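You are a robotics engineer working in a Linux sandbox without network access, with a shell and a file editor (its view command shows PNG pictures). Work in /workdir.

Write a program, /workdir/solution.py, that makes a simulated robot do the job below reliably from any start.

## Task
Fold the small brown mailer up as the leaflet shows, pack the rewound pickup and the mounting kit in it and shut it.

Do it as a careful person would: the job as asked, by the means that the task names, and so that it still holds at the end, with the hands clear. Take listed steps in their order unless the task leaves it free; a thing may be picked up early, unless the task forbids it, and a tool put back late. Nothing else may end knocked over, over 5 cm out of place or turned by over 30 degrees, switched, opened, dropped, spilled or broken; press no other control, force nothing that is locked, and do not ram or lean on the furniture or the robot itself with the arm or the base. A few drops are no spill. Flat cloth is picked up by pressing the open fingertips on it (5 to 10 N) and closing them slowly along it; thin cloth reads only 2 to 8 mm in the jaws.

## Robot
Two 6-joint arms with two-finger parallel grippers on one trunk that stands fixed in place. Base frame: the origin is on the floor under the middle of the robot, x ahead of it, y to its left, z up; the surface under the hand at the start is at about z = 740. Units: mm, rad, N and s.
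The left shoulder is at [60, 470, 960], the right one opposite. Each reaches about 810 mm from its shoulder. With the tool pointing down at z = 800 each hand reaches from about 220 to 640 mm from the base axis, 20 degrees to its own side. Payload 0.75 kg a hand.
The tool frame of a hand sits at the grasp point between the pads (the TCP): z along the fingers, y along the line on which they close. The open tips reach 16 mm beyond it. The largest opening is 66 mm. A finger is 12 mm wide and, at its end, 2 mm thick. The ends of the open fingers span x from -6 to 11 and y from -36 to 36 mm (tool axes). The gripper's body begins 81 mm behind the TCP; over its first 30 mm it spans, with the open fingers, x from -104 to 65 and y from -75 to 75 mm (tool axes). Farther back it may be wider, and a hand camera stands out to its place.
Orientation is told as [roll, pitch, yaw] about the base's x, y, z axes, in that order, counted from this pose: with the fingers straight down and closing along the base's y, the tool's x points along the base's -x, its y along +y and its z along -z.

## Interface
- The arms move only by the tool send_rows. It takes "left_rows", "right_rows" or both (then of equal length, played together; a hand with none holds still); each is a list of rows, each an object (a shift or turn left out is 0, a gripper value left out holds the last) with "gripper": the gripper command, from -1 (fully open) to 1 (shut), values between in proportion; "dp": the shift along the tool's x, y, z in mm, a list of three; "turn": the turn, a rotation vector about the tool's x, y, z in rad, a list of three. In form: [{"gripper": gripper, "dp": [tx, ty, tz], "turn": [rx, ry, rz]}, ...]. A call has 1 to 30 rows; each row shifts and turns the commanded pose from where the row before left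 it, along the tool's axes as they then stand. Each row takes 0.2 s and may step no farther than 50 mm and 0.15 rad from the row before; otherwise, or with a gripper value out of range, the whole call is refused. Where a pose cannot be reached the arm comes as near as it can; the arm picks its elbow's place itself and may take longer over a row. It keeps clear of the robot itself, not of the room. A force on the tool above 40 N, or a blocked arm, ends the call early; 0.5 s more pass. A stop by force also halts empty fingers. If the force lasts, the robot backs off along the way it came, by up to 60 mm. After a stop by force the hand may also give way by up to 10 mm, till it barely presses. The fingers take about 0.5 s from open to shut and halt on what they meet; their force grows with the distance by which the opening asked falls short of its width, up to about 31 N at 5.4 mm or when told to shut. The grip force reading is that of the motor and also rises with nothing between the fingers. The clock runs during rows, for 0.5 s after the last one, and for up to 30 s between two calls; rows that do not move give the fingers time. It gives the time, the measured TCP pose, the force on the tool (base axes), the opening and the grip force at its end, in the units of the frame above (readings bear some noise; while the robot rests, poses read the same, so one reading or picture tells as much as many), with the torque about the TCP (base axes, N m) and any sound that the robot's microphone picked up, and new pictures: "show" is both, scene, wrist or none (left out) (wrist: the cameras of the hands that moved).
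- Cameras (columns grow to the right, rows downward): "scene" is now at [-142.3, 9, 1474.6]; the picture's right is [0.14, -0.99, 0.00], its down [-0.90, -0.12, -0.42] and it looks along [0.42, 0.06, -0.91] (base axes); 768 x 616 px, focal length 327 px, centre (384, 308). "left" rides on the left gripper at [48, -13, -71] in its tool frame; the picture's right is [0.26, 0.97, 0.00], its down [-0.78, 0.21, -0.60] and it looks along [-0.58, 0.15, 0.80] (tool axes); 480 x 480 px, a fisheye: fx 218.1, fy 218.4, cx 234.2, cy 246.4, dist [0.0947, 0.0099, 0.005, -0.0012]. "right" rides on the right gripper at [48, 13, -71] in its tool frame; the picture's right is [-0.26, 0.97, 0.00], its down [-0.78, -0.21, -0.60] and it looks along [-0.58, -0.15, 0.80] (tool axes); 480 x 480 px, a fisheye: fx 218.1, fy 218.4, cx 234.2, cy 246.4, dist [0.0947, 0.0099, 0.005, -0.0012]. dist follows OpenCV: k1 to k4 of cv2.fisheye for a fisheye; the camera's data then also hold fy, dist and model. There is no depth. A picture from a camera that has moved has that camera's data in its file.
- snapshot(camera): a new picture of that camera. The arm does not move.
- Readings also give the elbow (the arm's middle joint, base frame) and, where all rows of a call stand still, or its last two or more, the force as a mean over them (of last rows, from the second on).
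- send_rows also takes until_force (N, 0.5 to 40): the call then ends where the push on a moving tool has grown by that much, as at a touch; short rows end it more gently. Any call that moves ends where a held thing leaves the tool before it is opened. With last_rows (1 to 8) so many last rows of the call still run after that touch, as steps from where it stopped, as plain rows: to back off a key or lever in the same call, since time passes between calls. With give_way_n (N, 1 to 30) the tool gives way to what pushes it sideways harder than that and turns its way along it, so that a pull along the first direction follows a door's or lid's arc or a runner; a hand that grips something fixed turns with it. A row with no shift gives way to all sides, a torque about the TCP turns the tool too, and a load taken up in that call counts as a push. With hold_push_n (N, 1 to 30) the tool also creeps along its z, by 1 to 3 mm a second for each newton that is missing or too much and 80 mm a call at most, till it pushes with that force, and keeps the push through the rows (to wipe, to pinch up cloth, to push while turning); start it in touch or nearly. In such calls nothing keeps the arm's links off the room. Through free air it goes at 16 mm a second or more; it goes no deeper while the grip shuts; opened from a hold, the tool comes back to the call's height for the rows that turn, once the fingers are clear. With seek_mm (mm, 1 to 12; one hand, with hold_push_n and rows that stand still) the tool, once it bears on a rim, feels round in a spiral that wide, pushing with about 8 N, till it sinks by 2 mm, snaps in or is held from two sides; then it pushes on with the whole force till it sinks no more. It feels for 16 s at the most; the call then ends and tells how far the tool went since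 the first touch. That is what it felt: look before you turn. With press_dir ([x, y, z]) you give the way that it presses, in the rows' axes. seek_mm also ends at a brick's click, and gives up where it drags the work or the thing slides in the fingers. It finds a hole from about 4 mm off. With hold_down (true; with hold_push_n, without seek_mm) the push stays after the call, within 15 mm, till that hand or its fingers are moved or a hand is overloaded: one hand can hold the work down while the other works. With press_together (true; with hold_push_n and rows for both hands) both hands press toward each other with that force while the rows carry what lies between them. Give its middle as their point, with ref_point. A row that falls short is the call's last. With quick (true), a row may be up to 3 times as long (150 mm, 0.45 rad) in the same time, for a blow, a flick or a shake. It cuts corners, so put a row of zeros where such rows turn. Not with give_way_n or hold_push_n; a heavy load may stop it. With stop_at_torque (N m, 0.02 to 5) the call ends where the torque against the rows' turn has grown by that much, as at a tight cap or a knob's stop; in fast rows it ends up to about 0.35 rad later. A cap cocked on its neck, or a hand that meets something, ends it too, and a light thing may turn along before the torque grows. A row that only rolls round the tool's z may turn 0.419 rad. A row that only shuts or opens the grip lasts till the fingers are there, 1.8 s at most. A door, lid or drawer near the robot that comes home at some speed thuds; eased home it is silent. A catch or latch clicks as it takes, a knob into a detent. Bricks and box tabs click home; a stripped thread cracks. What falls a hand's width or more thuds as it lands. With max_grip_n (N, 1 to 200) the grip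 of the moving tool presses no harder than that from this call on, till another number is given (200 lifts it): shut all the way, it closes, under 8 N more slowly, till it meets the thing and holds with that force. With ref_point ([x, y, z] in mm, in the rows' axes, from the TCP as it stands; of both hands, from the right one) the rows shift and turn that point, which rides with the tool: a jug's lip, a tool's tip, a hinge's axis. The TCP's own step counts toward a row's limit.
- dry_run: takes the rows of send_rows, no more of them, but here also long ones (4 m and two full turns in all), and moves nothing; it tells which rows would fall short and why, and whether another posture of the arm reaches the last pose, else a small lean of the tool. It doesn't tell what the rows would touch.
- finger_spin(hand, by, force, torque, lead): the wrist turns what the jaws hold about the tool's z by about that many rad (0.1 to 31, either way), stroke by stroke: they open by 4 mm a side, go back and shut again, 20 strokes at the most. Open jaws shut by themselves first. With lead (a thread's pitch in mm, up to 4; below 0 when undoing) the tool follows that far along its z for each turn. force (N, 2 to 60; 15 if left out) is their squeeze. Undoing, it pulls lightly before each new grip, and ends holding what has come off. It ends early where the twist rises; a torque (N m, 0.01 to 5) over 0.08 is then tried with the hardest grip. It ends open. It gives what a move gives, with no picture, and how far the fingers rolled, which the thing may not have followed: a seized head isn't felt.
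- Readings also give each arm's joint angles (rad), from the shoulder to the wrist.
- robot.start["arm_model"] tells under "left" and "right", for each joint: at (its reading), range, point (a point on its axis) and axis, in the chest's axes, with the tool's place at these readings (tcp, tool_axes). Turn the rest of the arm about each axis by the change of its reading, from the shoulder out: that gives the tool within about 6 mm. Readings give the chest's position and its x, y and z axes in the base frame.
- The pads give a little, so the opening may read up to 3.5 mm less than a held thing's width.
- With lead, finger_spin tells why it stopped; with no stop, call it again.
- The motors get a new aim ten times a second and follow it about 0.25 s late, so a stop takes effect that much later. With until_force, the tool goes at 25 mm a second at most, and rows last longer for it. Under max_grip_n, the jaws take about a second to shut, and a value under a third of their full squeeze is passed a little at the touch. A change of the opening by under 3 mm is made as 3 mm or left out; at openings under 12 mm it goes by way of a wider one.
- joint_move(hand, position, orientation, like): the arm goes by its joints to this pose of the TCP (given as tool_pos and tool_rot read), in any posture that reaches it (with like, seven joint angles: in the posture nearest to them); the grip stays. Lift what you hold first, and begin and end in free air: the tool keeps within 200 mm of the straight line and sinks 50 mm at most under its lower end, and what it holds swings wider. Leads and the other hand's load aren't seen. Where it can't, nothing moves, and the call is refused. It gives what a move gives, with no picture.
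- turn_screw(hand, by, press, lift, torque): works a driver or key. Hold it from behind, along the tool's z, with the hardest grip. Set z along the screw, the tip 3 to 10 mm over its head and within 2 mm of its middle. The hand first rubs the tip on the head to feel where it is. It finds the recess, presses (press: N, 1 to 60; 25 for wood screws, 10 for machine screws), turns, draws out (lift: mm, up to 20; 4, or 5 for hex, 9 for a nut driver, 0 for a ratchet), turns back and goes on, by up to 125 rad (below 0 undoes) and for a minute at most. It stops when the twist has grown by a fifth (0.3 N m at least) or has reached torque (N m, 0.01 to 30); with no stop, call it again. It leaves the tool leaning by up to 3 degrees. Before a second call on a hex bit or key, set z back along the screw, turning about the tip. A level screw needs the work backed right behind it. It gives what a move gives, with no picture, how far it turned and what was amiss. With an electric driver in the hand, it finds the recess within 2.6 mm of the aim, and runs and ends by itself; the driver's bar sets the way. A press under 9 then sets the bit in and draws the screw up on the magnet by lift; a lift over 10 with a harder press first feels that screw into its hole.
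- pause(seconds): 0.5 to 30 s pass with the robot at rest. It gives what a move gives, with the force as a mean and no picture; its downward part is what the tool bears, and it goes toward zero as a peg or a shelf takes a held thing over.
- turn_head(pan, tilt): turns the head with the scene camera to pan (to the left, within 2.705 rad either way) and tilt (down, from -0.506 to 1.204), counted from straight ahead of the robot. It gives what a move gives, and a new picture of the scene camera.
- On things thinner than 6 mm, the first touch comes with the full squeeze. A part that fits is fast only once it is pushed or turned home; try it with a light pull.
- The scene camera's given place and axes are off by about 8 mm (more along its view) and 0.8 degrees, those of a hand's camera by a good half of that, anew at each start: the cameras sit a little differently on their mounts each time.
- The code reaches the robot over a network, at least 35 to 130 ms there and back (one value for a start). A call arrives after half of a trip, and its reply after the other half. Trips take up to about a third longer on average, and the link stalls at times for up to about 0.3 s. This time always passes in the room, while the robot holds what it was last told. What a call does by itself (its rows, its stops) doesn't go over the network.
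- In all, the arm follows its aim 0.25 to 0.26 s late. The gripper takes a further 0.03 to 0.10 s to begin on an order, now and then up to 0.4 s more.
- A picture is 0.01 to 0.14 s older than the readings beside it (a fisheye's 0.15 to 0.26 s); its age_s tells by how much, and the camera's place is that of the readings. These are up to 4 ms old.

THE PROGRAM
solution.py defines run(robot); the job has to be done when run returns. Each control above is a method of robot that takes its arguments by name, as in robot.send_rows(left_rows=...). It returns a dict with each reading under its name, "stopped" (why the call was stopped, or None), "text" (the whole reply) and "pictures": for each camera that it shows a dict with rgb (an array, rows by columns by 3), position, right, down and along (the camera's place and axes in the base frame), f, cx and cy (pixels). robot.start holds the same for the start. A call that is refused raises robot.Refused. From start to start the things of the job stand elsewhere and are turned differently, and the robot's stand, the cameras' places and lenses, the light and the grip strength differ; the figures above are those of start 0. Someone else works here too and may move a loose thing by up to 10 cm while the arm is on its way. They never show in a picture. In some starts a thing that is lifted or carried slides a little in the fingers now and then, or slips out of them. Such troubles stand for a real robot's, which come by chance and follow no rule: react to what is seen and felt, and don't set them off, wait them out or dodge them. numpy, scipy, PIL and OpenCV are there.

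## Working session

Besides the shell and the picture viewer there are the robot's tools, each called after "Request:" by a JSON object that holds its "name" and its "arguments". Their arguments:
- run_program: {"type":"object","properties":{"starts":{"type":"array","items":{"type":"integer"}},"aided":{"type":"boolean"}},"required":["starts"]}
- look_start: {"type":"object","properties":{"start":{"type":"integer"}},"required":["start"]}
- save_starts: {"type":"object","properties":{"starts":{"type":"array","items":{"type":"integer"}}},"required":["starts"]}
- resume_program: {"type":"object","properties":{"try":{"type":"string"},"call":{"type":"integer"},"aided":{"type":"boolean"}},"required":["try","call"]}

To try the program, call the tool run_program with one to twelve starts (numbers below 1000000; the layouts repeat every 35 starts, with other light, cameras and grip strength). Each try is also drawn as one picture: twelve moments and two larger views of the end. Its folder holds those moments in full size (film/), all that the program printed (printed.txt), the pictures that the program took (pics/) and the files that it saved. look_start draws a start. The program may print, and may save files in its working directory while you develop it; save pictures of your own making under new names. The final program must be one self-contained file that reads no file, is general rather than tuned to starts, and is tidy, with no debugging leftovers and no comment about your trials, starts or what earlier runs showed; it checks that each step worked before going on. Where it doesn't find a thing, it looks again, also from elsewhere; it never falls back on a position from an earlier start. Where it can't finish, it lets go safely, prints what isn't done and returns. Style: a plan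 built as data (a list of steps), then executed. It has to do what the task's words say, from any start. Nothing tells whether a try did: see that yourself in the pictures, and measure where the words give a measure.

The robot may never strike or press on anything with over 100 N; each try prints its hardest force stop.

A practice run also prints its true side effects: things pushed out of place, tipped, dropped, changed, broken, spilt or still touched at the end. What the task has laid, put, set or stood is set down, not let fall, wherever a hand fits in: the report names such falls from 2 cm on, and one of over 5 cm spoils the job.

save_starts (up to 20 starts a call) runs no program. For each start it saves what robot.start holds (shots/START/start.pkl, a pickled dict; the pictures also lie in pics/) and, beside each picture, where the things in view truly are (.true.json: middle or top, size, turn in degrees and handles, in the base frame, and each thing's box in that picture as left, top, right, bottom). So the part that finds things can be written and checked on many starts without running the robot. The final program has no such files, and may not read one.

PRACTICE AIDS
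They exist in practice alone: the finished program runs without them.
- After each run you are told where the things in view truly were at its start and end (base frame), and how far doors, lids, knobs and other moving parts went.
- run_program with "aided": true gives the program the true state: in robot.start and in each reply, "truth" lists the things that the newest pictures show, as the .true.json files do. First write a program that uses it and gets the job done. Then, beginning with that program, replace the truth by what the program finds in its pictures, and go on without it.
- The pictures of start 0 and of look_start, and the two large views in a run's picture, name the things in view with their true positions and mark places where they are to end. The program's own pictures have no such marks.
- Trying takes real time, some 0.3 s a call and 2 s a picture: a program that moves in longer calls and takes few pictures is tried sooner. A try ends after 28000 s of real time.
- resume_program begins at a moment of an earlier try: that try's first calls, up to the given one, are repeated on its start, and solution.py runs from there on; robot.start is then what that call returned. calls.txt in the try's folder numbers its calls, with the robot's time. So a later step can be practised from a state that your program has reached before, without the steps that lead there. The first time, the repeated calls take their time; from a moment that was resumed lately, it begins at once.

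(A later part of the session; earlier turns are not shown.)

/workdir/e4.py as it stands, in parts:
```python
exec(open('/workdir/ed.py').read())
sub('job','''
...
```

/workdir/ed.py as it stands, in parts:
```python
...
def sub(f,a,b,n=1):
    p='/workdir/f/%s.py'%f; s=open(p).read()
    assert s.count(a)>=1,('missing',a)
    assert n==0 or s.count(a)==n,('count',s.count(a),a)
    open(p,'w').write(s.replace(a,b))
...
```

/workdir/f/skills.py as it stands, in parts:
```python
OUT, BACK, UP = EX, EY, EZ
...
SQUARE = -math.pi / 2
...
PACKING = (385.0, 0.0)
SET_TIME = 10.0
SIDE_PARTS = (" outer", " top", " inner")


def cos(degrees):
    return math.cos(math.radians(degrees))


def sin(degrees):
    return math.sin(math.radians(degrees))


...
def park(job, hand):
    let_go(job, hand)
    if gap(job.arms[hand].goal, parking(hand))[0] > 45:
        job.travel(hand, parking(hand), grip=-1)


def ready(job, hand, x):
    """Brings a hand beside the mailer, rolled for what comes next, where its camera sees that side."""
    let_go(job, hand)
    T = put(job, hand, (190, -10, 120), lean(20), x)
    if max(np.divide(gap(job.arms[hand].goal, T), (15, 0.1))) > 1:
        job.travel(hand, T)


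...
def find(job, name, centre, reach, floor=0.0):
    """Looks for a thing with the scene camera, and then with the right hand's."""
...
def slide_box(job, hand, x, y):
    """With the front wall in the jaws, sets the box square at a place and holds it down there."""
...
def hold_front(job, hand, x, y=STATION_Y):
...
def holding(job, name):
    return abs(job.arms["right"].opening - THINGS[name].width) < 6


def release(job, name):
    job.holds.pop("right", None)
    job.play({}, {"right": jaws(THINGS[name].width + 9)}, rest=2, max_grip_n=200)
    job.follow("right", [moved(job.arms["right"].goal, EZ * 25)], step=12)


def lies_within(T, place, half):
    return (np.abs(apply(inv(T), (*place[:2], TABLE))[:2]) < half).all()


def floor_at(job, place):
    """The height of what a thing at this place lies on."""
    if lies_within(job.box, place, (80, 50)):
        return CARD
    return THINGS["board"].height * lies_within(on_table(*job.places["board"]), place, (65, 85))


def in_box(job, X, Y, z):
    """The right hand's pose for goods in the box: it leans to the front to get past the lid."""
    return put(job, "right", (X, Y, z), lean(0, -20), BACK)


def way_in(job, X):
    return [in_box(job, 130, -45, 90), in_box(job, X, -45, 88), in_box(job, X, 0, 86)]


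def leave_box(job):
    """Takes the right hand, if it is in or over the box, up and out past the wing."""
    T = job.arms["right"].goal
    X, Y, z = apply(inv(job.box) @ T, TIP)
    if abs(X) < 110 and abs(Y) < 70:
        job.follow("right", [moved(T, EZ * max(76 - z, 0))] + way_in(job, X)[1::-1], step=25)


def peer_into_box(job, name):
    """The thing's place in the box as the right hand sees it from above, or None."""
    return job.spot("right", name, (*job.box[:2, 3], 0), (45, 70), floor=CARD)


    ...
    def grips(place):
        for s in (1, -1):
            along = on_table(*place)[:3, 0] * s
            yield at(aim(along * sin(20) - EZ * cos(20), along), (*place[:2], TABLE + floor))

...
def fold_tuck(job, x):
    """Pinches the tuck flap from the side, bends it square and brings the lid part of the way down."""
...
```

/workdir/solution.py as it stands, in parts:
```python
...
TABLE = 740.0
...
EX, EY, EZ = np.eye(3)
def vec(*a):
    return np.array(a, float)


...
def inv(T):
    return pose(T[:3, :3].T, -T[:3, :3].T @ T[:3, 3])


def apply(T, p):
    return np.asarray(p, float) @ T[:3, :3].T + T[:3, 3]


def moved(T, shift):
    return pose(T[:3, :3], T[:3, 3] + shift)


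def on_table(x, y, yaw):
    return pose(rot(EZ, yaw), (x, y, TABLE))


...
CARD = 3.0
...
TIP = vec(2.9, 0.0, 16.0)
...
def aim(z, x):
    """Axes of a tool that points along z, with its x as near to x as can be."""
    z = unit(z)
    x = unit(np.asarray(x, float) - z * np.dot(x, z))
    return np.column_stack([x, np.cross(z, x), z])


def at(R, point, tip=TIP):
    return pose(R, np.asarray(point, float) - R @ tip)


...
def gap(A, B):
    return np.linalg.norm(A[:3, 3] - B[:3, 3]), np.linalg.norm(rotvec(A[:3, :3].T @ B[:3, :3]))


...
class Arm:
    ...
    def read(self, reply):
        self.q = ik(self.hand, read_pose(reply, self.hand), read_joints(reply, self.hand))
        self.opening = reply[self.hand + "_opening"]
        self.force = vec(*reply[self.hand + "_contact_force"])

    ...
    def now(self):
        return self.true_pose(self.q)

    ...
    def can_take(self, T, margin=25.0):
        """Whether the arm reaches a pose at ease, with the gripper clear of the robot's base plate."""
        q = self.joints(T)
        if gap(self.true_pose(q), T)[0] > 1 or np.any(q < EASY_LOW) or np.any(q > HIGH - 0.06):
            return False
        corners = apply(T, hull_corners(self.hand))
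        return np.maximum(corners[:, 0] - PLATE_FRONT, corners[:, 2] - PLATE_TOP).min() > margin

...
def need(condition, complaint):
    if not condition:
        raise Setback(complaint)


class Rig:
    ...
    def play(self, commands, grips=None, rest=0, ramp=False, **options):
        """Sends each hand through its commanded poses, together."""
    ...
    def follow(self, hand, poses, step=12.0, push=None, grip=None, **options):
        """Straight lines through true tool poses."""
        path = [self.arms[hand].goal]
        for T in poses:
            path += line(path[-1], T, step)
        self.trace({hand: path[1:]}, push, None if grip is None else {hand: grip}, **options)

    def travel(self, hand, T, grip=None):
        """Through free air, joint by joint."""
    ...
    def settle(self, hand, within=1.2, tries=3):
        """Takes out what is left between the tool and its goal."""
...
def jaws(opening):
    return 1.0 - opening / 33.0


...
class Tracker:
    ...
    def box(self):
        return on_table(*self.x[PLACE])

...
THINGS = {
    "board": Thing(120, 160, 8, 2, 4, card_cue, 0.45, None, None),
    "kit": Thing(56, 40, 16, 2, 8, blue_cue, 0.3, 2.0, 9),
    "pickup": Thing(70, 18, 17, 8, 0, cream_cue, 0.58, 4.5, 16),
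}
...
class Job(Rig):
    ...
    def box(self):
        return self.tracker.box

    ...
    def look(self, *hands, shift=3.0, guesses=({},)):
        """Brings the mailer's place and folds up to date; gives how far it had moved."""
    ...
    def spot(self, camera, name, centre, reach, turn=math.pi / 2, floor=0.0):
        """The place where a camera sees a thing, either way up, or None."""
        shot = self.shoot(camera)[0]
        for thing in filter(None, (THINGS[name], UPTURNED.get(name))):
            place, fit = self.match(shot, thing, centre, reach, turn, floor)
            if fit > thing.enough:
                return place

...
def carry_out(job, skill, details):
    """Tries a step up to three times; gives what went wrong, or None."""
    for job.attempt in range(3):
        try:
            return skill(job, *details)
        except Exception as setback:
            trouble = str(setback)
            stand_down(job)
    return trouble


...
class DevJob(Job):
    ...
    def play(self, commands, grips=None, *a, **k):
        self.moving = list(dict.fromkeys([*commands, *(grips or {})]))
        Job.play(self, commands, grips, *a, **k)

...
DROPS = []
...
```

Request:
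{"name": "resume_program", "arguments": {"try": "071_start95", "call": 513, "aided": true}}

```text
start 95: the program ran to its end; ended at 1650 s after 470 calls; force stops 0; side effects: parcel goods was pushed out of place; rewound pickup was dropped, not set down; mounting kit was dropped, not set down; rewound pickup was let fall 8 cm into its place; mounting kit was let fall 8 cm into its place; picture: runs/073_start95/film.png
truly, at the start (base frame, mm): small brown mailer middle [305.0, 223.0, 741.0], turned -82.0 degrees; rewound pickup middle [482.0, -109.0, 756.0], turned 73.0 degrees; small brown mailer inside top [309.0, 224.0, 743.0], turned -82.0 degrees; mounting kit middle [403.0, -85.0, 756.0], turned 73.0 degrees; small brown mailer left back ear middle [369.0, 336.0, 741.0], turned to 0.0 degrees (shut 90.0, open 0.0); small brown mailer back wall middle [385.0, 235.0, 741.0], turned to -0.0 degrees (shut 90.0, open 0.0); small brown mailer left lid wing middle [451.0, 338.0, 741.0], turned to 0.0 degrees (shut 90.0, open 0.0); small brown mailer lid middle [464.0, 246.0, 741.0], turned to -0.0 degrees (shut 90.0, open 0.0); small brown mailer left outer wall middle [289.0, 335.0, 741.0], turned to -0.0 degrees (shut 90.0, open 0.0); small brown mailer left wall top middle [284.0, 368.0, 741.0], turned to -0.0 degrees (shut 90.0, open 0.0); small brown mailer tuck flap middle [539.0, 257.0, 741.0], turned to -0.0 degrees (shut 90.0, open 0.0); small brown mailer right back ear middle [398.0, 133.0, 741.0], turned to 0.0 degrees (shut 90.0, open 0.0); small brown mailer left inner wall middle [280.0, 399.0, 741.0], turned to -0.0 degrees (shut 90.0, open 0.0); small brown mailer right lid wing middle [477.0, 153.0, 741.0], turned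 to 0.0 degrees (shut 90.0, open 0.0); small brown mailer left front ear middle [212.0, 313.0, 741.0], turned to -0.0 degrees (shut 90.0, open 0.0); small brown mailer front wall middle [225.0, 212.0, 741.0], turned to 0.0 degrees (shut 90.0, open 0.0)
truly, at the end (base frame, mm): small brown mailer middle [380.0, 24.0, 741.0], turned -92.0 degrees; rewound pickup middle [388.0, 4.0, 751.0], turned -3.0 degrees; small brown mailer inside top [384.0, 24.0, 743.0], turned -92.0 degrees; mounting kit middle [363.0, 43.0, 751.0], turned 178.0 degrees; small brown mailer front wall middle [328.0, 26.0, 771.0], turned to 89.0 degrees (shut 90.0, open 0.0); small brown mailer left wall top middle [383.0, 104.0, 801.0], turned to 84.5 degrees (shut 90.0, open 0.0); small brown mailer lid middle [432.0, 23.0, 850.0], turned to -0.0 degrees (shut 90.0, open 0.0); small brown mailer left front ear middle [353.0, 105.0, 770.0], turned to 89.4 degrees (shut 90.0, open 0.0); small brown mailer left inner wall middle [383.0, 101.0, 772.0], turned to 94.8 degrees (shut 90.0, open 0.0); small brown mailer left outer wall middle [383.0, 108.0, 771.0], turned to 89.5 degrees (shut 90.0, open 0.0); small brown mailer right lid wing middle [408.0, -49.0, 851.0], turned to 89.4 degrees (shut 90.0, open 0.0); small brown mailer right wall top middle [377.0, -56.0, 801.0], turned to 80.9 degrees (shut 90.0, open 0.0); small brown mailer left lid wing middle [435.0, 116.0, 851.0], turned to 1.3 degrees (shut 90.0, open 0.0); small brown mailer tuck flap middle [433.0, 23.0, 926.0], turned to -0.0 degrees (shut 90.0, open 0.0); small brown mailer back wall middle [432.0, 23.0, 771.0], turned to 89.6 degrees (shut 90.0, open 0.0); small brown mailer right front ear middle [348.0, -55.0, 770.0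], turned to 89.4 degrees (shut 90.0, open 0.0)
truly, parts that move: small brown mailer left back ear turns from 90 (shut) to 0 (open) degrees: 0 at the start, 0 to 89.4 on the way, 89.4 at the end; small brown mailer back wall turns from 90 (shut) to 0 (open) degrees: -0 at the start, -0 to 89.7 on the way, 89.6 at the end; small brown mailer left lid wing turns from 90 (shut) to 0 (open) degrees: 0 at the start, 0 to 1.4 on the way, 1.3 at the end; small brown mailer lid turns from 90 (shut) to 0 (open) degrees: -0 at the start, -1.5 to -0 on the way, -0 at the end; small brown mailer left outer wall turns from 90 (shut) to 0 (open) degrees: -0 at the start, -0 to 89.6 on the way, 89.5 at the end; small brown mailer left wall top turns from 90 (shut) to 0 (open) degrees: -0 at the start, -0 to 84.5 on the way, 84.5 at the end; small brown mailer tuck flap turns from 90 (shut) to 0 (open) degrees: -0 at the start, -0 to -0 on the way, -0 at the end; small brown mailer right back ear turns from 90 (shut) to 0 (open) degrees: 0 at the start, 0 to 89.5 on the way, 89.4 at the end
```

```bash
cd /workdir; grep -v -E 'release|recover|stand_down|park|ready|let_go|carry:1[01]|grasp:(17|22)|pack:1?[0-9] r|leave_box|hold_front:[468]' runs/073_start95/out.txt | cut -c1-125
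```

```text
-- 23 pack the pickup from call 516 t 892.8
  517 slide_box:5 l at -39 -51 52 err -1 2 4 F -11 -8 7 op 2 | | 386 1 -89 
  518 slide_box:6 l at -39 -51 51 err 0 -0 -0 F 3 -2 6 op 2 | | 386 1 -90 
L 525 pack:6 sr share 0.97 off -0.5 -0.4 -0.1° lt 74/82~4 rw 99/90~1
S 528 find:5 pickup scene fit 0.73 at 439 -344 74 off -5 3 -0 age 0 tilt 0 z 16.0
  529 grasp:13 r at 347 54 89 err 1 -1 1 F 2 -11 4 op 44 | | 385 2 -90 
S 531 grasp:14 pickup right fit 0.89 at 441 -345 74 off -3 2 -0 age 0 tilt 0 z 16.0
  533 grasp:18 r at 347 58 10 err 0 1 3 F 4 -10 13 op 40 | | 385 2 -90 
  535 grasp:25 r at 348 55 15 err 1 -2 -0 F -2 7 -3 op 17 | | 385 2 -90 
  536 carry:1 r at 347 57 89 err 0 0 -1 F -1 0 -10 op 17 | | 385 2 -90 
  537 carry:8 r at 271 21 88 err 1 -0 -2 F -6 12 -5 op 17 | | 385 2 -90 
DROP pickup 270 23 90
  540 carry:1 r at 194 -18 86 err 64 27 -4 F 10 -8 1 op 0 | | 385 2 -90 
XX 542 the pickup slipped out
L 554 pack:6 sr share 0.97 off -0.5 -0.3 0.1° lt 72/82~3 li 106/98~3 rw 98/90~1 rt 86/80~3
S 558 peer_into_box:2 pickup right fit 0.40 at 400 -36 20 off -7 201 15 age 0 tilt 0 z 8.0
S 558 peer_into_box:2 pickup* right fit 0.63 at 344 36 -24 off -63 272 -29 age 0 tilt 0 z 8.0
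S 563 find:5 pickup scene fit 0.88 at 398 -230 5 off -9 7 -0 age 0 tilt 0 z 8.0
  564 grasp:13 r at 380 15 134 err 149 2 54 F 3 -6 3 op 44 | | 385 2 -90 
S 567 grasp:14 pickup right fit 0.88 at 402 -234 7 off -4 3 2 age 0 tilt 0 z 8.0
  569 grasp:18 r at 236 18 3 err 1 1 4 F 10 -12 18 op 41 | | 385 2 -90 
  571 grasp:23 r at 236 18 8 err 0 1 1 F -8 10 -7 op 40 | | 385 2 -90 
  572 grasp:23 r at 234 18 7 err -1 0 -0 F 7 -7 4 op 40 | | 385 2 -90 
  573 grasp:25 r at 233 19 7 err -2 1 0 F 1 -2 6 op 17 | | 385 2 -90 
  574 carry:1 r at 238 18 80 err 2 1 -2 F 1 0 -10 op 17 | | 385 2 -90 
  575 carry:8 r at 135 -42 89 err 1 1 -1 F 13 -6 1 op 17 | | 385 2 -90 
DROP pickup 134 -42 90
  578 carry:1 r at 130 -44 89 err 0 1 -1 F 11 -6 0 op 0 | | 385 2 -90 
XX 578 the pickup slipped out
L 590 pack:6 sr share 0.97 off -0.9 -0.3 0.0° lt 71/82~3 li 107/98~3 rw 97/90~1 rt 87/80~3
S 594 peer_into_box:2 pickup right fit 0.40 at 399 -35 20 off 61 71 4 age 0 tilt 0 z 8.0
S 594 peer_into_box:2 pickup* right fit 0.56 at 344 39 -25 off 6 145 -41 age 0 tilt 0 z 8.0
S 599 find:5 pickup scene fit 0.84 at 331 -102 15 off -7 5 -1 age 0 tilt 0 z 8.0
L 603 hold_front:3 sl share 0.96 off -0.7 -0.2 -0.2° lt 71/82~3 li 106/98~3 rw 97/90~2 rt 87/80~4
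L 607 hold_front:5 sl share 0.92 off -0.7 -0.6 -0.1° lt 71/82~4 li 106/98~4 rw 97/90~2 rt 87/80~3
  610 slide_box:5 l at -37 -50 50 err 3 1 2 F 8 9 -8 op 2 | | 384 120 -88 
  611 slide_box:6 l at -37 -50 50 err -0 -0 0 F -2 -2 8 op 2 | | 384 120 -89 
  612 grasp:13 r at 222 -57 82 err 1 -0 2 F 14 -12 0 op 44 | | 384 120 -89 
S 614 grasp:14 pickup right fit 0.86 at 335 -101 15 off -4 5 -1 age 0 tilt 0 z 8.0
  616 grasp:18 r at 221 -53 3 err 0 -0 4 F 16 -13 10 op 40 | | 384 120 -89 
  618 grasp:25 r at 221 -54 8 err 1 -1 0 F -12 12 -3 op 17 | | 384 120 -89 
  619 carry:1 r at 221 -52 82 err 1 1 -1 F -1 -0 -8 op 17 | | 384 120 -89 
  620 carry:1 r at 350 -55 83 err 0 -0 0 F -9 12 -4 op 17 | | 384 120 -89 
  621 slide_box:5 l at -37 -51 51 err 1 1 3 F -12 -8 8 op 2 | | 385 2 -89 
  622 slide_box:6 l at -37 -51 51 err 0 0 -0 F -1 -2 10 op 2 | | 385 1 -89 
  627 carry:1 r at 131 -49 89 err 1 -1 -1 F -12 9 -5 op 17 | | 385 1 -89 
L 629 pack:19 s share 0.97 off -0.6 -0.4 -0.1° lt 72/83~4 rbe 84/90~4 li 106/96~4 rw 98/90~2 rfe 86/90~4 rt 87/80~4
  630 carry:1 r at 130 -46 90 err 0 -1 -0 F 9 -7 3 op 17 | | 385 1 -89 
  631 carry:8 r at 90 -47 89 err -0 -1 -0 F 14 -6 1 op 17 | | 385 1 -89 
DROP pickup 91 -45 89
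  634 carry:1 r at 28 -46 89 err -0 -1 1 F 15 -6 1 op 0 | | 385 3 -89 
XX 634 the pickup slipped out
L 647 pack:6 sr share 0.97 off -0.1 -0.3 -0.2° lt 70/83~4 li 108/96~3 rw 98/90~1 rt 86/80~4
S 651 peer_into_box:2 pickup right fit 0.42 at 400 -35 18 off 84 76 -10 age 0 tilt 105 z 9.0
S 651 peer_into_box:2 pickup* right fit 0.62 at 344 39 -21 off 28 150 -49 age 0 tilt 105 z 9.0
S 656 find:5 pickup scene fit 0.85 at 310 -106 29 off -6 6 1 age 0 tilt 105 z 9.0
L 660 hold_front:3 sl share 0.96 off 0.1 -0.4 -0.2° lt 71/83~4 li 108/96~4 rw 98/90~2 rt 87/80~4
L 664 hold_front:5 sl share 0.92 off 0.2 -0.7 -0.1° lt 71/83~4 li 107/96~4 rw 98/90~2 rfe 85/90~4 rt 87/80~4
  667 slide_box:5 l at -36 -50 50 err 2 1 2 F 9 9 -8 op 2 | | 384 121 -89 
  668 slide_box:6 l at -36 -50 50 err -0 -0 0 F -3 -3 9 op 2 | | 384 121 -89 
  669 grasp:13 r at 224 -78 80 err -1 0 0 F 12 -10 2 op 44 | | 384 121 -89 
S 671 grasp:14 pickup right fit 0.84 at 315 -106 27 off -1 6 -1 age 0 tilt 105 z 9.0
  673 grasp:18 r at 225 -72 3 err 0 0 4 F 15 -12 9 op 40 | | 384 121 -89 
  675 grasp:25 r at 225 -74 10 err -1 -1 2 F -6 6 -1 op 16 | | 384 121 -89 
  676 carry:1 r at 225 -71 82 err -0 1 -1 F -1 -0 -8 op 16 | | 384 121 -89 
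  677 carry:1 r at 355 -75 82 err -0 -0 -0 F -10 11 -5 op 16 | | 384 121 -89 
  678 slide_box:5 l at -36 -51 50 err 1 1 2 F -11 -8 7 op 2 | | 385 1 -89 
  679 slide_box:6 l at -36 -51 50 err 0 0 -0 F -3 -4 9 op 2 | | 385 1 -89 
  684 carry:1 r at 132 -47 89 err 1 -1 -1 F -11 6 -6 op 16 | | 385 1 -89 
L 686 pack:19 s share 0.97 off -0.6 -0.5 -0.3° lt 71/83~4 rbe 78/90~3 li 106/96~4 rw 98/90~2 rfe 85/90~5 rt 87/80~4
  687 carry:1 r at 128 -45 92 err -1 1 2 F 1 -2 -7 op 16 | | 385 1 -89 
  688 carry:1 r at 26 -46 88 err -0 -1 0 F 15 -7 1 op 16 | | 385 1 -89 
  689 carry:8 r at 26 -9 87 err -0 1 0 F 16 -9 0 op 16 | | 385 1 -89 
DROP pickup 27 -9 86
  692 carry:1 r at 26 1 88 err -1 1 2 F 16 -10 1 op 0 | | 385 1 -89 
XX 692 the pickup slipped out
L 705 pack:6 sr share 0.96 off 0.1 -0.6 0.1° lbe 79/89~2 lt 70/83~4 li 108/96~3 rw 99/90~1 lfe 86/89~4 rt 87/80~4
S 709 peer_into_box:2 pickup right fit 0.40 at 397 -29 -18 off 19 22 -12 age 0 tilt 180 z 11.0
S 709 peer_into_box:2 pickup* right fit 0.77 at 376 -51 -8 off -2 -0 -2 age 0 tilt 180 z 11.0
  711 grasp:18 r at 35 -2 22 err -4 5 20 F 12 -8 23 op 41 | | 383 -12 -89 
XX 711 the fingers came down on the pickup
L 725 pack:6 sr share 0.97 off -0.9 -0.2 -0.5° lt 68/83~3 li 110/96~3 rw 99/90~1 rt 86/81~4 ri 102/98~4
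S 729 peer_into_box:2 pickup right fit 0.42 at 396 -40 -16 off 17 22 -11 age 0 tilt 180 z 11.0
S 729 peer_into_box:2 pickup* right fit 0.86 at 378 -63 -5 off -1 -0 0 age 0 tilt 180 z 11.0
  731 grasp:18 r at 32 5 11 err -2 6 9 F 9 -5 12 op 40 | | 376 -28 -85 1
  733 grasp:23 r at 33 4 15 err 1 -0 0 F 1 -2 -8 op 40 | | 373 -31 -88 
  734 grasp:25 r at 32 6 17 err 1 2 2 F -4 3 -1 op 21 | | 373 -31 -88 
  735 carry:1 r at 9 12 21 err -1 -0 -0 F 15 -9 3 op 21 | | 373 -31 -88 
  736 carry:1 r at 8 13 16 err -3 3 10 F 10 -9 13 op 21 | | 376 -30 -88 
  739 pack:29 r at 11 -4 74 err -1 -0 -2 F -14 10 -6 op 27 | | 376 -29 -88 
S 741 peer_into_box:2 pickup right fit 0.44 at 411 5 -93 off 28 45 85 age 0 tilt 180 z 11.0
S 741 peer_into_box:2 pickup* right fit 0.96 at 384 -41 1 off 0 -1 -1 age 0 tilt 180 z 11.0
-- 24 pack the mounting kit from call 742 t 1268.3
L 746 pack:6 sr share 0.94 off -2.0 -0.5 -0.5° lt 67/83~3 li 109/96~3 rw 100/90~1 ro 98/90~1 rt 87/81~4 ri 103/98~4
S 749 find:5 kit scene fit 0.46 at 363 -324 71 off -1 2 -3 age 0 tilt 0 z 16.0
  750 grasp:13 r at 294 -23 88 err -0 -0 -0 F 0 2 6 op 66 | | 376 -29 -88 
S 752 grasp:14 kit right fit 0.63 at 363 -326 74 off -2 1 -0 age 0 tilt 0 z 16.0
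  754 grasp:18 r at 295 -22 11 err -1 1 4 F 5 -12 18 op 62 | | 376 -29 -88 
  756 grasp:25 r at 294 -25 13 err -2 -2 0 F -2 6 -1 op 39 | | 376 -29 -88 
  757 carry:1 r at 296 -23 88 err 0 0 -0 F -1 -1 -10 op 39 | | 376 -29 -88 
  758 carry:8 r at 243 -29 89 err -0 1 0 F 1 -1 -4 op 39 | | 376 -29 -88 
DROP kit 246 -27 88
  761 carry:1 r at 180 -45 84 err 52 2 -6 F 8 -7 2 op 0 | | 376 -29 -88 
XX 763 the kit slipped out
L 776 hold_front:3 sl share 0.94 off -1.0 -0.4 -0.3° lbe 81/89~1 lt 69/83~3 li 110/96~3 rw 102/90~1 ro 99/90~1 rt 87/81~4 ri 
L 780 hold_front:5 sl share 0.84 off -0.6 -1.0 -0.2° lbe 81/89~2 lt 69/83~4 li 110/96~4 rw 102/90~1 lfe 85/89~3 rt 88/81~5
  783 slide_box:5 l at -38 -52 51 err 2 -1 3 F 11 8 -8 op 2 | | 383 -2 -89 
  784 slide_box:6 l at -38 -52 51 err -0 0 0 F -0 -2 8 op 2 | | 383 -2 -89 
  785 slide_box:6 l at -38 -52 51 err 0 -0 0 F -1 -0 10 op 2 | | 383 -2 -89 
L 792 pack:6 sr share 0.96 off -0.0 -0.3 0.3° lt 68/84~4 rbe 77/89~2 rw 103/90~1 ri 104/98~4
S 796 peer_into_box:2 kit right fit 0.00 at 321 -88 -119 off -43 180 5 age 0 tilt 0 z 16.0
S 801 find:5 kit scene fit 0.52 at 362 -265 57 off -2 3 1 age 0 tilt 0 z 16.0
  802 grasp:13 r at 264 -21 87 err 1 1 -1 F -0 2 6 op 66 | | 383 -2 -90 
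S 804 grasp:14 kit right fit 0.63 at 363 -268 54 off -1 0 -2 age 0 tilt 0 z 16.0
  806 grasp:18 r at 264 -19 10 err -2 1 3 F 6 -8 16 op 62 | | 383 -2 -90 
  808 grasp:25 r at 267 -22 11 err 1 -1 -1 F -3 5 -3 op 39 | | 383 -2 -90 
  809 carry:1 r at 265 -19 86 err -1 2 -1 F -1 0 -11 op 39 | | 383 -2 -90 
  810 carry:8 r at 232 -24 87 err 97 19 -3 F 6 -8 4 op 39 | | 383 -2 -90 
DROP kit 134 -44 90
  813 carry:1 r at 188 -37 80 err 57 7 -10 F 9 -8 1 op 0 | | 383 -2 -90 
  817 carry:1 r at 131 -45 89 err 0 -0 -1 F -12 8 -4 op 0 | | 383 -2 -90 
XX 817 the kit slipped out
L 829 pack:6 sr share 0.96 off -0.6 -0.2 0.2° lt 67/84~4 li 110/95~3 rw 103/90~1 lfe 86/89~4 ri 105/98~4
S 833 peer_into_box:2 kit right fit 0.00 at 321 -88 -119 off -42 147 24 age 0 tilt 7 z 12.0
S 838 find:5 kit scene fit 0.55 at 361 -230 39 off -2 4 2 age 0 tilt 7 z 12.0
  839 grasp:13 r at 229 -23 81 err 0 1 1 F 10 -12 1 op 66 | | 383 -2 -90 
S 841 grasp:14 kit right fit 0.71 at 362 -233 38 off -1 1 1 age 0 tilt 7 z 12.0
  843 grasp:18 r at 231 -21 3 err -0 0 4 F 9 -11 14 op 62 | | 383 -2 -90 
  845 grasp:25 r at 232 -22 5 err 1 -1 0 F -5 6 -1 op 40 | | 383 -2 -90 
  846 carry:1 r at 231 -21 79 err -0 0 -1 F 1 -1 -8 op 40 | | 383 -2 -90 
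  847 carry:1 r at 131 -45 90 err 1 -0 -0 F -11 7 -6 op 40 | | 383 -2 -90 
L 849 pack:19 s share 0.97 off -1.0 -0.2 -0.1° lt 68/84~4 li 109/95~4 rw 102/90~1 ri 105/98~5
  850 carry:1 r at 128 -45 91 err -1 0 1 F 12 -6 0 op 40 | | 383 -2 -90 
  851 carry:1 r at -21 -46 90 err 1 -0 2 F 18 -6 1 op 40 | | 383 -2 -90 
  852 carry:8 r at -22 -19 87 err 0 -1 1 F 20 -9 -1 op 40 | | 383 -2 -90 
DROP kit -21 -18 87
  855 carry:1 r at -22 0 87 err -0 0 1 F 21 -10 1 op 0 | | 383 -2 -90 
XX 855 the kit slipped out
L 868 pack:6 sr share 0.96 off -1.0 -0.1 0.0° lt 67/84~4 rbe 76/89~2 li 110/95~3 rw 102/90~1 lfe 81/89~2 ri 106/98~5
S 872 peer_into_box:2 kit right fit 0.69 at 365 20 0 off 1 -0 0 age 0 tilt 0 z 11.0
  874 grasp:18 r at -24 -11 23 err -5 6 21 F 17 -9 20 op 62 | | 383 -0 -90 
XX 874 the fingers came down on the kit
L 888 pack:6 sr share 0.96 off -0.7 -0.3 -0.1° lt 67/84~3 rbe 77/89~2 li 111/95~3 rw 102/90~1 lfe 82/89~2 ri 107/98~5
S 892 peer_into_box:2 kit right fit 0.71 at 365 24 0 off 1 1 0 age 0 tilt 0 z 11.0
  894 grasp:18 r at -25 -10 23 err -6 7 21 F 18 -8 19 op 61 | | 382 5 -90 
XX 894 the fingers came down on the kit
L 908 pack:6 sr share 0.96 off -0.9 0.1 -0.4° lt 66/84~3 rbe 77/89~2 li 111/95~3 rw 102/89~1 lfe 80/89~2 ri 108/98~4
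S 912 peer_into_box:2 kit right fit 0.70 at 365 29 0 off -0 1 1 age 0 tilt 0 z 11.0
  914 grasp:18 r at -25 -12 23 err -4 6 21 F 17 -7 19 op 61 | | 383 9 -90 
XX 914 the fingers came down on the kit
L 928 pack:6 sr share 0.96 off -1.0 -0.3 -0.1° lt 66/84~4 rbe 77/89~2 li 111/95~3 rw 101/89~1 ri 109/98~4
S 932 peer_into_box:2 kit right fit 0.70 at 364 33 -2 off -1 1 -1 age 0 tilt 0 z 11.0
  934 grasp:18 r at -24 -11 23 err -5 7 21 F 22 -9 19 op 61 | | 381 13 -91 
XX 934 the fingers came down on the kit
L 948 pack:6 sr share 0.96 off -0.7 -0.3 0.1° lt 67/84~4 rbe 77/89~2 li 110/95~3 rw 100/89~1 lfe 78/89~2 ri 110/98~4
S 952 peer_into_box:2 kit right fit 0.71 at 363 34 -2 off -0 -0 -0 age 0 tilt 0 z 11.0
  954 grasp:18 r at -24 -12 23 err -5 6 21 F 9 -4 17 op 62 | | 380 15 -92 
XX 954 the fingers came down on the kit
L 968 pack:6 sr share 0.96 off -1.0 -0.3 -0.1° lt 66/84~4 rbe 77/89~2 li 110/95~3 rw 99/89~1 ri 110/98~4
S 972 peer_into_box:2 kit right fit 0.70 at 363 37 -2 off 0 1 -0 age 0 tilt 0 z 11.0
  974 grasp:18 r at -24 -12 23 err -5 6 21 F 16 -6 16 op 62 | | 379 17 -92 
XX 974 the fingers came down on the kit
XX GAVE UP
```

```bash
cd /workdir && ls runs | tail -3 && sed -n '/^def holding/,/^def fold_tuck/p' f/skills.py
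```

```text
071_start98
072_start95
073_start95
def holding(job, name):
    return abs(job.arms["right"].opening - THINGS[name].width) < 6


def release(job, name):
    job.holds.pop("right", None)
    job.play({}, {"right": jaws(THINGS[name].width + 9)}, rest=2, max_grip_n=200)
    job.follow("right", [moved(job.arms["right"].goal, EZ * 25)], step=12)


def lies_within(T, place, half):
    return (np.abs(apply(inv(T), (*place[:2], TABLE))[:2]) < half).all()


def floor_at(job, place):
    """The height of what a thing at this place lies on."""
    if lies_within(job.box, place, (80, 50)):
        return CARD
    return THINGS["board"].height * lies_within(on_table(*job.places["board"]), place, (65, 85))


def in_box(job, X, Y, z):
    """The right hand's pose for goods in the box: it leans to the front to get past the lid."""
    return put(job, "right", (X, Y, z), lean(0, -20), BACK)


def way_in(job, X):
    return [in_box(job, 130, -45, 90), in_box(job, X, -45, 88), in_box(job, X, 0, 86)]


def leave_box(job):
    """Takes the right hand, if it is in or over the box, up and out past the wing."""
    T = job.arms["right"].goal
    X, Y, z = apply(inv(job.box) @ T, TIP)
    if abs(X) < 110 and abs(Y) < 70:
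        job.follow("right", [moved(T, EZ * max(76 - z, 0))] + way_in(job, X)[1::-1], step=25)


def peer_into_box(job, name):
    """The thing's place in the box as the right hand sees it from above, or None."""
    return job.spot("right", name, (*job.box[:2, 3], 0), (45, 70), floor=CARD)


def grasp(job, name, place):
    """Takes a thing by its long sides, a little above the surface that the fingertips feel beside it."""
    hand, arm, thing, floor = "right", job.arms["right"], THINGS[name], floor_at(job, place)

    def grips(place):
        for s in (1, -1):
            along = on_table(*place)[:3, 0] * s
            yield at(aim(along * sin(20) - EZ * cos(20), along), (*place[:2], TABLE + floor))

    choices = [A for A in grips(place) if arm.can_take(A, 20)]
    need(choices, "the %s is out of reach" % name)
    A = max(choices, key=lambda A: A[:3, 0] @ vec(1, 0.3, 0))
    if floor != CARD:
        job.travel(hand, moved(A, EZ * 80), grip=jaws(thing.width + 26))
        place = job.spot(hand, name, place, 20, 0.2, floor)
        need(place is not None, "the %s has moved" % name)
        A = min(grips(place), key=lambda B: gap(A, B)[1])
    job.follow(hand, [moved(A, EZ * 30), moved(A, EZ * 8)], step=8, grip=jaws(thing.width + 22))
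    job.follow(hand, [moved(A, -EZ)], step=3)
    touch = arm.now()[2, 3] - A[2, 3]
    need(touch < 13, "the fingers came down on the %s" % name)
    job.fetched_from = moved(A, EZ * (touch + thing.grip_height))
    job.follow(hand, [job.fetched_from], step=3)
    job.settle(hand, 1.5, 2)
    job.holds[hand] = name
    job.play({}, {hand: 1}, rest=5, max_grip_n=thing.grip_force)
    need(holding(job, name), "the jaws missed the %s" % name)


def carry(job, name, move, *details, **options):
    move("right", *details, **options)
    need(holding(job, name), "the %s slipped out" % name)


def fetch(job, name):
    """Takes a thing up from the board or the table; a box that stands too near is drawn aside meanwhile."""
    park(job, "right")
    place = find(job, name, (390, -200, 0), (170, 270), THINGS["board"].height)
    crowded = lies_within(job.box, place, (190, 160))
    if crowded:
        hold_front(job, "left", PACKING[0], 120)
    grasp(job, name, place)
    carry(job, name, job.follow, [moved(job.fetched_from, EZ * 75)], step=15)
    if crowded:
        carry(job, name, job.follow, [moved(job.fetched_from, vec(0, -130, 75))], step=25)
        set_for_packing(job)


def set_for_packing(job):
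    distance, turn = gap(job.box, on_table(*PACKING, SQUARE))
    if distance > 18 or turn > 0.12:
        hold_front(job, "left", *PACKING)
        slide_box(job, "left", *PACKING)
    park(job, "left")


def pack(job, name, X):
    """Sets a thing down on the floor of the box, lengthwise from front to back."""
    hand, thing, place = "right", THINGS[name], None
    leave_box(job)
    ready(job, hand, -BACK)
    set_for_packing(job)
    job.look(hand, shift=5)
    if job.attempt:
        job.travel(hand, way_in(job, X)[0], grip=jaws(thing.width + 22))
        job.follow(hand, way_in(job, X)[1:], step=25)
        place = peer_into_box(job, name)
        if place is None or name in job.packed:
            leave_box(job)
        if place is not None and name in job.packed:
            return
    job.packed.discard(name)
    if place is None:
        fetch(job, name)
        carry(job, name, job.travel, way_in(job, X)[0])
        job.look()
        for T in way_in(job, X):
            carry(job, name, job.follow, [T], step=25)
    else:
        grasp(job, name, place)
    level = CARD + 2 + thing.grip_height
    carry(job, name, job.follow, [in_box(job, X, 4, level + 12)], step=10)
    carry(job, name, job.follow, [in_box(job, X, 4, level - 3)], step=4)
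    release(job, name)
    job.packed.add(name)
    job.follow(hand, [in_box(job, X, -10, 76)], step=20)
    place = peer_into_box(job, name)
    leave_box(job)
    need(place is not None, "the %s doesn't lie in the box" % name)


def fold_tuck(job, x):
```

```bash
cd /workdir && python3 - <<'E'
exec(open('/workdir/ed.py').read())
s=open('f/skills.py').read()
a=s.index('def floor_at(');b=s.index('def in_box(')
s=s[:a]+s[b:]
a=s.index('def grasp(');b=s.index('def fold_tuck(')
s=s[:a]+'''def grips(place, floor):
    """The two poses in which the jaws close on the long sides of a thing, with their tips on what it lies on."""
    ways = [on_table(*place)[:3, 0] * s for s in (1, -1)]
    return [at(aim(along * sin(20) - EZ * cos(20), along), (*place[:2], TABLE + floor)) for along in ways]


def grasp(job, name, A, room, lift):
    """Takes a thing up from a little above the surface that the fingertips feel beside it."""
    hand, arm, thing = "right", job.arms["right"], THINGS[name]
    job.follow(hand, [moved(A, EZ * 30), moved(A, EZ * 8)], step=8, grip=jaws(thing.width + room))
    job.follow(hand, [moved(A, -EZ)], step=3)
    touch = arm.now()[2, 3] - A[2, 3]
    need(touch < 13, "the fingers came down on the %s" % name)
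    job.fetched_from = moved(A, EZ * (touch + thing.grip_height))
    job.follow(hand, [job.fetched_from], step=3)
    job.settle(hand, 1.5, 2)
    job.holds[hand] = name
    job.play({}, {hand: 1}, rest=5, max_grip_n=thing.grip_force)
    need(holding(job, name), "the jaws missed the %s" % name)
    carry(job, name, job.follow, [moved(job.fetched_from, EZ * lift)], step=15)


def carry(job, name, move, *details, **options):
    move("right", *details, **options)
    need(holding(job, name), "the %s slipped out" % name)


def set_for_packing(job):
    distance, turn = gap(job.box, on_table(*PACKING, SQUARE))
    if distance > 18 or turn > 0.12:
        hold_front(job, "left", *PACKING)
        slide_box(job, "left", *PACKING)
    park(job, "left")


def fetch(job, name):
    """Takes a thing up from the board or the table; a box that stands too near is drawn aside meanwhile."""
    hand, board = "right", THINGS["board"]
    park(job, hand)
    place = find(job, name, (390, -200, 0), (170, 270), board.height)
    floor = board.height * lies_within(on_table(*job.places["board"]), place, (65, 85))
    choices = [A for A in grips(place, floor) if job.arms[hand].can_take(A, 20)]
    need(choices, "the %s is out of reach" % name)
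    A = max(choices, key=lambda A: A[:3, 0] @ vec(1, 0.3, 0))
    crowded = lies_within(job.box, place, (190, 160))
    if crowded:
        hold_front(job, "left", PACKING[0], 120)
    job.travel(hand, moved(A, EZ * 80), grip=jaws(THINGS[name].width + 26))
    place = job.spot(hand, name, place, 20, 0.2, floor)
    need(place is not None, "the %s has moved" % name)
    grasp(job, name, min(grips(place, floor), key=lambda B: gap(A, B)[1]), 22, 75)
    if crowded:
        carry(job, name, job.follow, [moved(job.fetched_from, vec(0, -130, 75))], step=25)
        set_for_packing(job)


def retake(job, name, place):
    """Takes up a thing that has slipped into the box, if the jaws have room round it; gives whether they had."""
    back = job.box[:3, 1]
    A = max(grips(place, CARD), key=lambda A: A[:3, 0] @ back)
    X, Y, _ = apply(inv(job.box) @ A, TIP)
    if A[:3, 0] @ back < cos(30) or abs(X) + THINGS[name].width / 2 > 50:
        return False
    grasp(job, name, moved(A, on_table(*place)[:3, 0] * (on_table(*place)[:3, 0] @ back) * (4 - Y)), 11, 40)
    return True


def pack(job, name, X):
    """Sets a thing down on the floor of the box, lengthwise from front to back."""
    hand, thing, place = "right", THINGS[name], None
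    leave_box(job)
    ready(job, hand, -BACK)
    set_for_packing(job)
    job.look(hand, shift=5)
    if job.attempt:
        job.travel(hand, way_in(job, X)[0], grip=jaws(thing.width + 22))
        job.follow(hand, way_in(job, X)[1:], step=25)
        place = peer_into_box(job, name)
    if place is None:
        job.packed.discard(name)
        leave_box(job)
        fetch(job, name)
        carry(job, name, job.travel, way_in(job, X)[0])
        job.look()
        for T in way_in(job, X):
            carry(job, name, job.follow, [T], step=25)
    elif name in job.packed or job.attempt == ATTEMPTS - 1 or not retake(job, name, place):
        job.packed.add(name)
        return leave_box(job)
    level = CARD + 2 + thing.grip_height
    carry(job, name, job.follow, [in_box(job, X, 4, level + 12)], step=10)
    carry(job, name, job.follow, [in_box(job, X, 4, level - 3)], step=4)
    release(job, name)
    job.packed.add(name)
    job.follow(hand, [in_box(job, X, -10, 76)], step=20)
    place = peer_into_box(job, name)
    leave_box(job)
    need(place is not None, "the %s doesn't lie in the box" % name)


'''+s[b:]
s=s.replace('''SET_TIME = 10.0
''','''SET_TIME = 10.0
ATTEMPTS = 3
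''')
open('f/skills.py','w').write(s)
sub('plan','''    """Tries a step up to three times; gives what went wrong, or None."""
    for job.attempt in range(3):''','''    """Tries a step until it works or the attempts are used up; gives what went wrong, or None."""
    for job.attempt in range(ATTEMPTS):''')
E
./mk -r 071_start95 23 -a 7 -s 25 && cat >> solution.py <<'E'
DROPS += [('pickup', lambda X,Y,z: X<50 and z>70), ('pickup', lambda X,Y,z: X<40 and Y>-20 and z>70),
          ('kit', lambda X,Y,z: X<10 and z>70), ('kit', lambda X,Y,z: X<0 and Y>-20 and z>70)]
E
```

```text
resume 071_start95 513
```

Request:
{"name": "resume_program", "arguments": {"try": "071_start95", "call": 513, "aided": true}}

```text
start 95: the program ran to its end; ended at 1343 s after 310 calls; force stops 0; side effects: parcel goods was pushed out of place; rewound pickup was let fall 4 cm into its place; picture: runs/074_start95/film.png
truly, at the start (base frame, mm): small brown mailer middle [305.0, 223.0, 741.0], turned -82.0 degrees; rewound pickup middle [482.0, -109.0, 756.0], turned 73.0 degrees; small brown mailer inside top [309.0, 224.0, 743.0], turned -82.0 degrees; mounting kit middle [403.0, -85.0, 756.0], turned 73.0 degrees; small brown mailer left back ear middle [369.0, 336.0, 741.0], turned to 0.0 degrees (shut 90.0, open 0.0); small brown mailer back wall middle [385.0, 235.0, 741.0], turned to -0.0 degrees (shut 90.0, open 0.0); small brown mailer left lid wing middle [451.0, 338.0, 741.0], turned to 0.0 degrees (shut 90.0, open 0.0); small brown mailer lid middle [464.0, 246.0, 741.0], turned to -0.0 degrees (shut 90.0, open 0.0); small brown mailer left outer wall middle [289.0, 335.0, 741.0], turned to -0.0 degrees (shut 90.0, open 0.0); small brown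 mailer left wall top middle [284.0, 368.0, 741.0], turned to -0.0 degrees (shut 90.0, open 0.0); small brown mailer tuck flap middle [539.0, 257.0, 741.0], turned to -0.0 degrees (shut 90.0, open 0.0); small brown mailer right back ear middle [398.0, 133.0, 741.0], turned to 0.0 degrees (shut 90.0, open 0.0); small brown mailer left inner wall middle [280.0, 399.0, 741.0], turned to -0.0 degrees (shut 90.0, open 0.0); small brown mailer right lid wing middle [477.0, 153.0, 741.0], turned to 0.0 degrees (shut 90.0, open 0.0); small brown mailer left front ear middle [212.0, 313.0, 741.0], turned to -0.0 degrees (shut 90.0, open 0.0); small brown mailer front wall middle [225.0, 212.0, 741.0], turned to 0.0 degrees (shut 90.0, open 0.0)
truly, at the end (base frame, mm): small brown mailer middle [385.0, 7.0, 741.0], turned -89.0 degrees; rewound pickup middle [382.0, -38.0, 751.0], turned 2.0 degrees; small brown mailer inside top [389.0, 7.0, 743.0], turned -89.0 degrees; mounting kit middle [391.0, 28.0, 751.0], turned 1.0 degrees; small brown mailer right wall top middle [387.0, -74.0, 801.0], turned to 79.8 degrees (shut 90.0, open 0.0); small brown mailer right front ear middle [359.0, -74.0, 770.0], turned to 89.5 degrees (shut 90.0, open 0.0); small brown mailer right outer wall middle [388.0, -77.0, 771.0], turned to 89.6 degrees (shut 90.0, open 0.0); small brown mailer right inner wall middle [387.0, -70.0, 773.0], turned to 99.4 degrees (shut 90.0, open 0.0); small brown mailer right lid wing middle [418.0, -65.0, 851.0], turned to 89.6 degrees (shut 90.0, open 0.0); small brown mailer right back ear middle [417.0, -73.0, 770.0], turned to 89.5 degrees (shut 90.0, open 0.0); small brown mailer front wall middle [334.0, 5.0, 771.0], turned to 90.1 degrees (shut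 90.0, open 0.0); small brown mailer lid middle [438.0, 8.0, 850.0], turned to -0.3 degrees (shut 90.0, open 0.0); small brown mailer back wall middle [437.0, 8.0, 771.0], turned to 89.6 degrees (shut 90.0, open 0.0); small brown mailer tuck flap middle [439.0, 8.0, 926.0], turned to 0.0 degrees (shut 90.0, open 0.0); small brown mailer left wall top middle [383.0, 87.0, 801.0], turned to 86.1 degrees (shut 90.0, open 0.0); small brown mailer left front ear middle [355.0, 86.0, 770.0], turned to 89.4 degrees (shut 90.0, open 0.0)
truly, parts that move: small brown mailer left back ear turns from 90 (shut) to 0 (open) degrees: 0 at the start, 0 to 89.4 on the way, 89.4 at the end; small brown mailer back wall turns from 90 (shut) to 0 (open) degrees: -0 at the start, -0 to 89.6 on the way, 89.6 at the end; small brown mailer left lid wing turns from 90 (shut) to 0 (open) degrees: 0 at the start, 0 to 1.4 on the way, 1.3 at the end; small brown mailer lid turns from 90 (shut) to 0 (open) degrees: -0 at the start, -1.5 to -0 on the way, -0.3 at the end; small brown mailer left outer wall turns from 90 (shut) to 0 (open) degrees: -0 at the start, -0 to 89.6 on the way, 89.5 at the end; small brown mailer left wall top turns from 90 (shut) to 0 (open) degrees: -0 at the start, -0 to 86.1 on the way, 86.1 at the end; small brown mailer tuck flap turns from 90 (shut) to 0 (open) degrees: -0 at the start, -0 to -0 on the way, 0 at the end; small brown mailer right back ear turns from 90 (shut) to 0 (open) degrees: 0 at the start, 0 to 89.5 on the way, 89.5 at the end
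```

```bash
cd /workdir; grep -v -E '^L|release|recover|stand_down|park|ready|let_go|carry:1[01]|grasp:(3|8)|pack:1?[0-9] r|leave_box|hold_front:[468]|slide_box' runs/074_start95/out.txt | cut -c1-125
```

```text
-- 23 pack the pickup from call 516 t 892.8
S 528 find:5 pickup scene fit 0.73 at 439 -344 75 off -5 3 1 age 0 tilt 0 z 16.0
  529 fetch:12 r at 348 51 90 err 2 -1 2 F 2 -11 3 op 44 | | 386 1 -90 
S 531 fetch:13 pickup right fit 0.89 at 441 -345 74 off -3 3 0 age 0 tilt 0 z 16.0
  533 grasp:4 r at 346 55 11 err -0 1 4 F 2 -8 9 op 40 | | 386 1 -90 
  535 grasp:11 r at 347 55 17 err 0 1 2 F -1 8 -3 op 17 | | 386 1 -90 
  536 carry:1 r at 346 54 90 err -0 -0 -0 F -0 -0 -9 op 17 | | 386 1 -90 
  537 carry:1 r at 232 1 78 err 103 46 -12 F 5 -7 2 op 17 | | 386 1 -90 
  541 carry:1 r at 129 -45 91 err 1 2 1 F 12 -7 1 op 17 | | 386 1 -90 
  542 carry:8 r at 46 -45 91 err 1 1 2 F 15 -6 -1 op 17 | | 386 1 -90 
DROP pickup 47 -45 88
  545 carry:1 r at 26 -45 90 err 1 1 2 F 15 -6 1 op 0 | | 386 1 -90 
XX 545 the pickup slipped out
S 562 peer_into_box:2 pickup right fit 0.38 at 399 -26 -23 off 46 19 -29 age 0 tilt 64 z 45.0
S 562 peer_into_box:2 pickup* right fit 0.59 at 345 36 -23 off -9 81 -29 age 0 tilt 64 z 45.0
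S 567 find:5 pickup scene fit 0.63 at 366 -24 -67 off 13 21 -73 age 0 tilt 64 z 45.0
  580 fetch:12 r at 145 -18 82 err 1 1 2 F 12 -9 2 op 44 | | 383 120 -89 
S 582 fetch:13 pickup right fit 0.17 at 361 -3 -76 off 9 -75 -83 age 0 tilt 64 z 44.0
S 582 fetch:13 pickup* right fit 0.46 at 361 -5 -85 off 10 -77 88 age 0 tilt 64 z 44.0
XX 582 the pickup has moved
S 619 peer_into_box:2 pickup right fit 0.50 at 338 -42 -5 off -16 3 -12 age 0 tilt 63 z 44.0
S 619 peer_into_box:2 pickup* right fit 0.59 at 342 36 -21 off -13 81 -28 age 0 tilt 63 z 44.0
S 624 find:5 pickup scene fit 0.62 at 366 -24 -67 off 11 21 -74 age 0 tilt 63 z 44.0
  637 fetch:12 r at 144 -19 80 err 1 2 0 F 11 -11 3 op 44 | | 384 120 -89 
S 639 fetch:13 pickup right fit 0.15 at 371 -44 -82 off 18 -115 -89 age 0 tilt 62 z 44.0
S 639 fetch:13 pickup* right fit 0.41 at 361 -3 -70 off 8 -75 -77 age 0 tilt 62 z 44.0
XX 639 the pickup has moved
S 676 peer_into_box:2 pickup right fit 0.52 at 338 -42 -6 off -16 2 -12 age 0 tilt 62 z 44.0
S 676 peer_into_box:2 pickup* right fit 0.61 at 343 38 -21 off -11 82 -27 age 0 tilt 62 z 44.0
S 681 find:5 pickup scene fit 0.63 at 366 -24 -67 off 11 21 -73 age 0 tilt 62 z 44.0
  694 fetch:12 r at 143 -19 79 err -1 0 -1 F 13 -10 2 op 44 | | 383 121 -89 
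S 696 fetch:13 pickup right fit 0.15 at 372 -10 -81 off 20 -85 -85 age 0 tilt 62 z 44.0
S 696 fetch:13 pickup* right fit 0.47 at 360 -3 -76 off 8 -78 -80 age 0 tilt 62 z 44.0
XX 696 the pickup has moved
S 733 peer_into_box:2 pickup right fit 0.53 at 339 -41 -5 off -15 3 -9 age 0 tilt 61 z 44.0
S 733 peer_into_box:2 pickup* right fit 0.60 at 343 39 -23 off -12 83 -27 age 0 tilt 61 z 44.0
S 738 find:5 pickup scene fit 0.64 at 366 -24 -66 off 11 20 -70 age 0 tilt 61 z 44.0
  751 fetch:12 r at 143 -19 80 err -0 1 0 F 11 -11 2 op 44 | | 383 120 -89 
S 753 fetch:13 pickup right fit 0.13 at 372 -10 -78 off 17 -84 -80 age 0 tilt 58 z 43.0
S 753 fetch:13 pickup* right fit 0.40 at 360 -4 -72 off 6 -78 -74 age 0 tilt 58 z 43.0
XX 753 the pickup has moved
S 790 peer_into_box:2 pickup right fit 0.83 at 379 -42 1 off -2 1 -1 age 0 tilt 0 z 11.0
-- 24 pack the mounting kit from call 791 t 1288.6
S 798 find:5 kit scene fit 0.47 at 364 -324 73 off -1 2 -1 age 0 tilt 0 z 16.0
  799 fetch:12 r at 327 -28 87 err 2 -1 -1 F 1 2 6 op 66 | | 384 1 -89 
S 801 fetch:13 kit right fit 0.64 at 364 -326 73 off -1 0 -1 age 0 tilt 0 z 16.0
  803 grasp:4 r at 327 -26 10 err 0 2 3 F 7 -11 18 op 62 | | 384 1 -89 
  805 grasp:11 r at 327 -30 13 err -0 -3 0 F -1 7 -2 op 39 | | 384 1 -89 
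  806 carry:1 r at 327 -27 87 err 0 0 -1 F -1 -0 -9 op 39 | | 384 1 -89 
  807 carry:1 r at 235 -35 78 err 105 10 -12 F 8 -9 2 op 39 | | 384 1 -89 
  811 carry:1 r at 129 -45 89 err -0 1 -1 F 11 -6 1 op 39 | | 384 1 -89 
  812 carry:1 r at -21 -45 89 err 1 -0 1 F 18 -7 1 op 39 | | 384 1 -89 
  813 carry:1 r at -21 1 87 err 0 1 1 F 19 -9 1 op 39 | | 384 1 -89 
  814 carry:1 r at -21 5 20 err 0 1 1 F 17 -10 5 op 39 | | 384 1 -89 
  815 carry:1 r at -22 5 7 err -0 1 3 F 18 -10 7 op 39 | | 384 1 -89 
  818 pack:27 r at -20 -9 73 err 2 0 -3 F -12 6 -6 op 49 | | 384 1 -89 
S 820 peer_into_box:2 kit right fit 0.69 at 390 23 0 off 1 0 -1 age 0 tilt 0 z 11.0
-- END 823 t 1342.8 kit -21 6 11 0 kup 44 -5 11 0
```

```bash
cd /workdir && ./mk -r 071_start95 23 -a 3 -s 25 && cat >> solution.py <<'E'
DROPS += [('pickup', lambda X,Y,z: X<40 and Y>-10 and z>70), ('kit', lambda X,Y,z: X<0 and Y>-20 and z>70)]
E
```

```text
resume 071_start95 513
```

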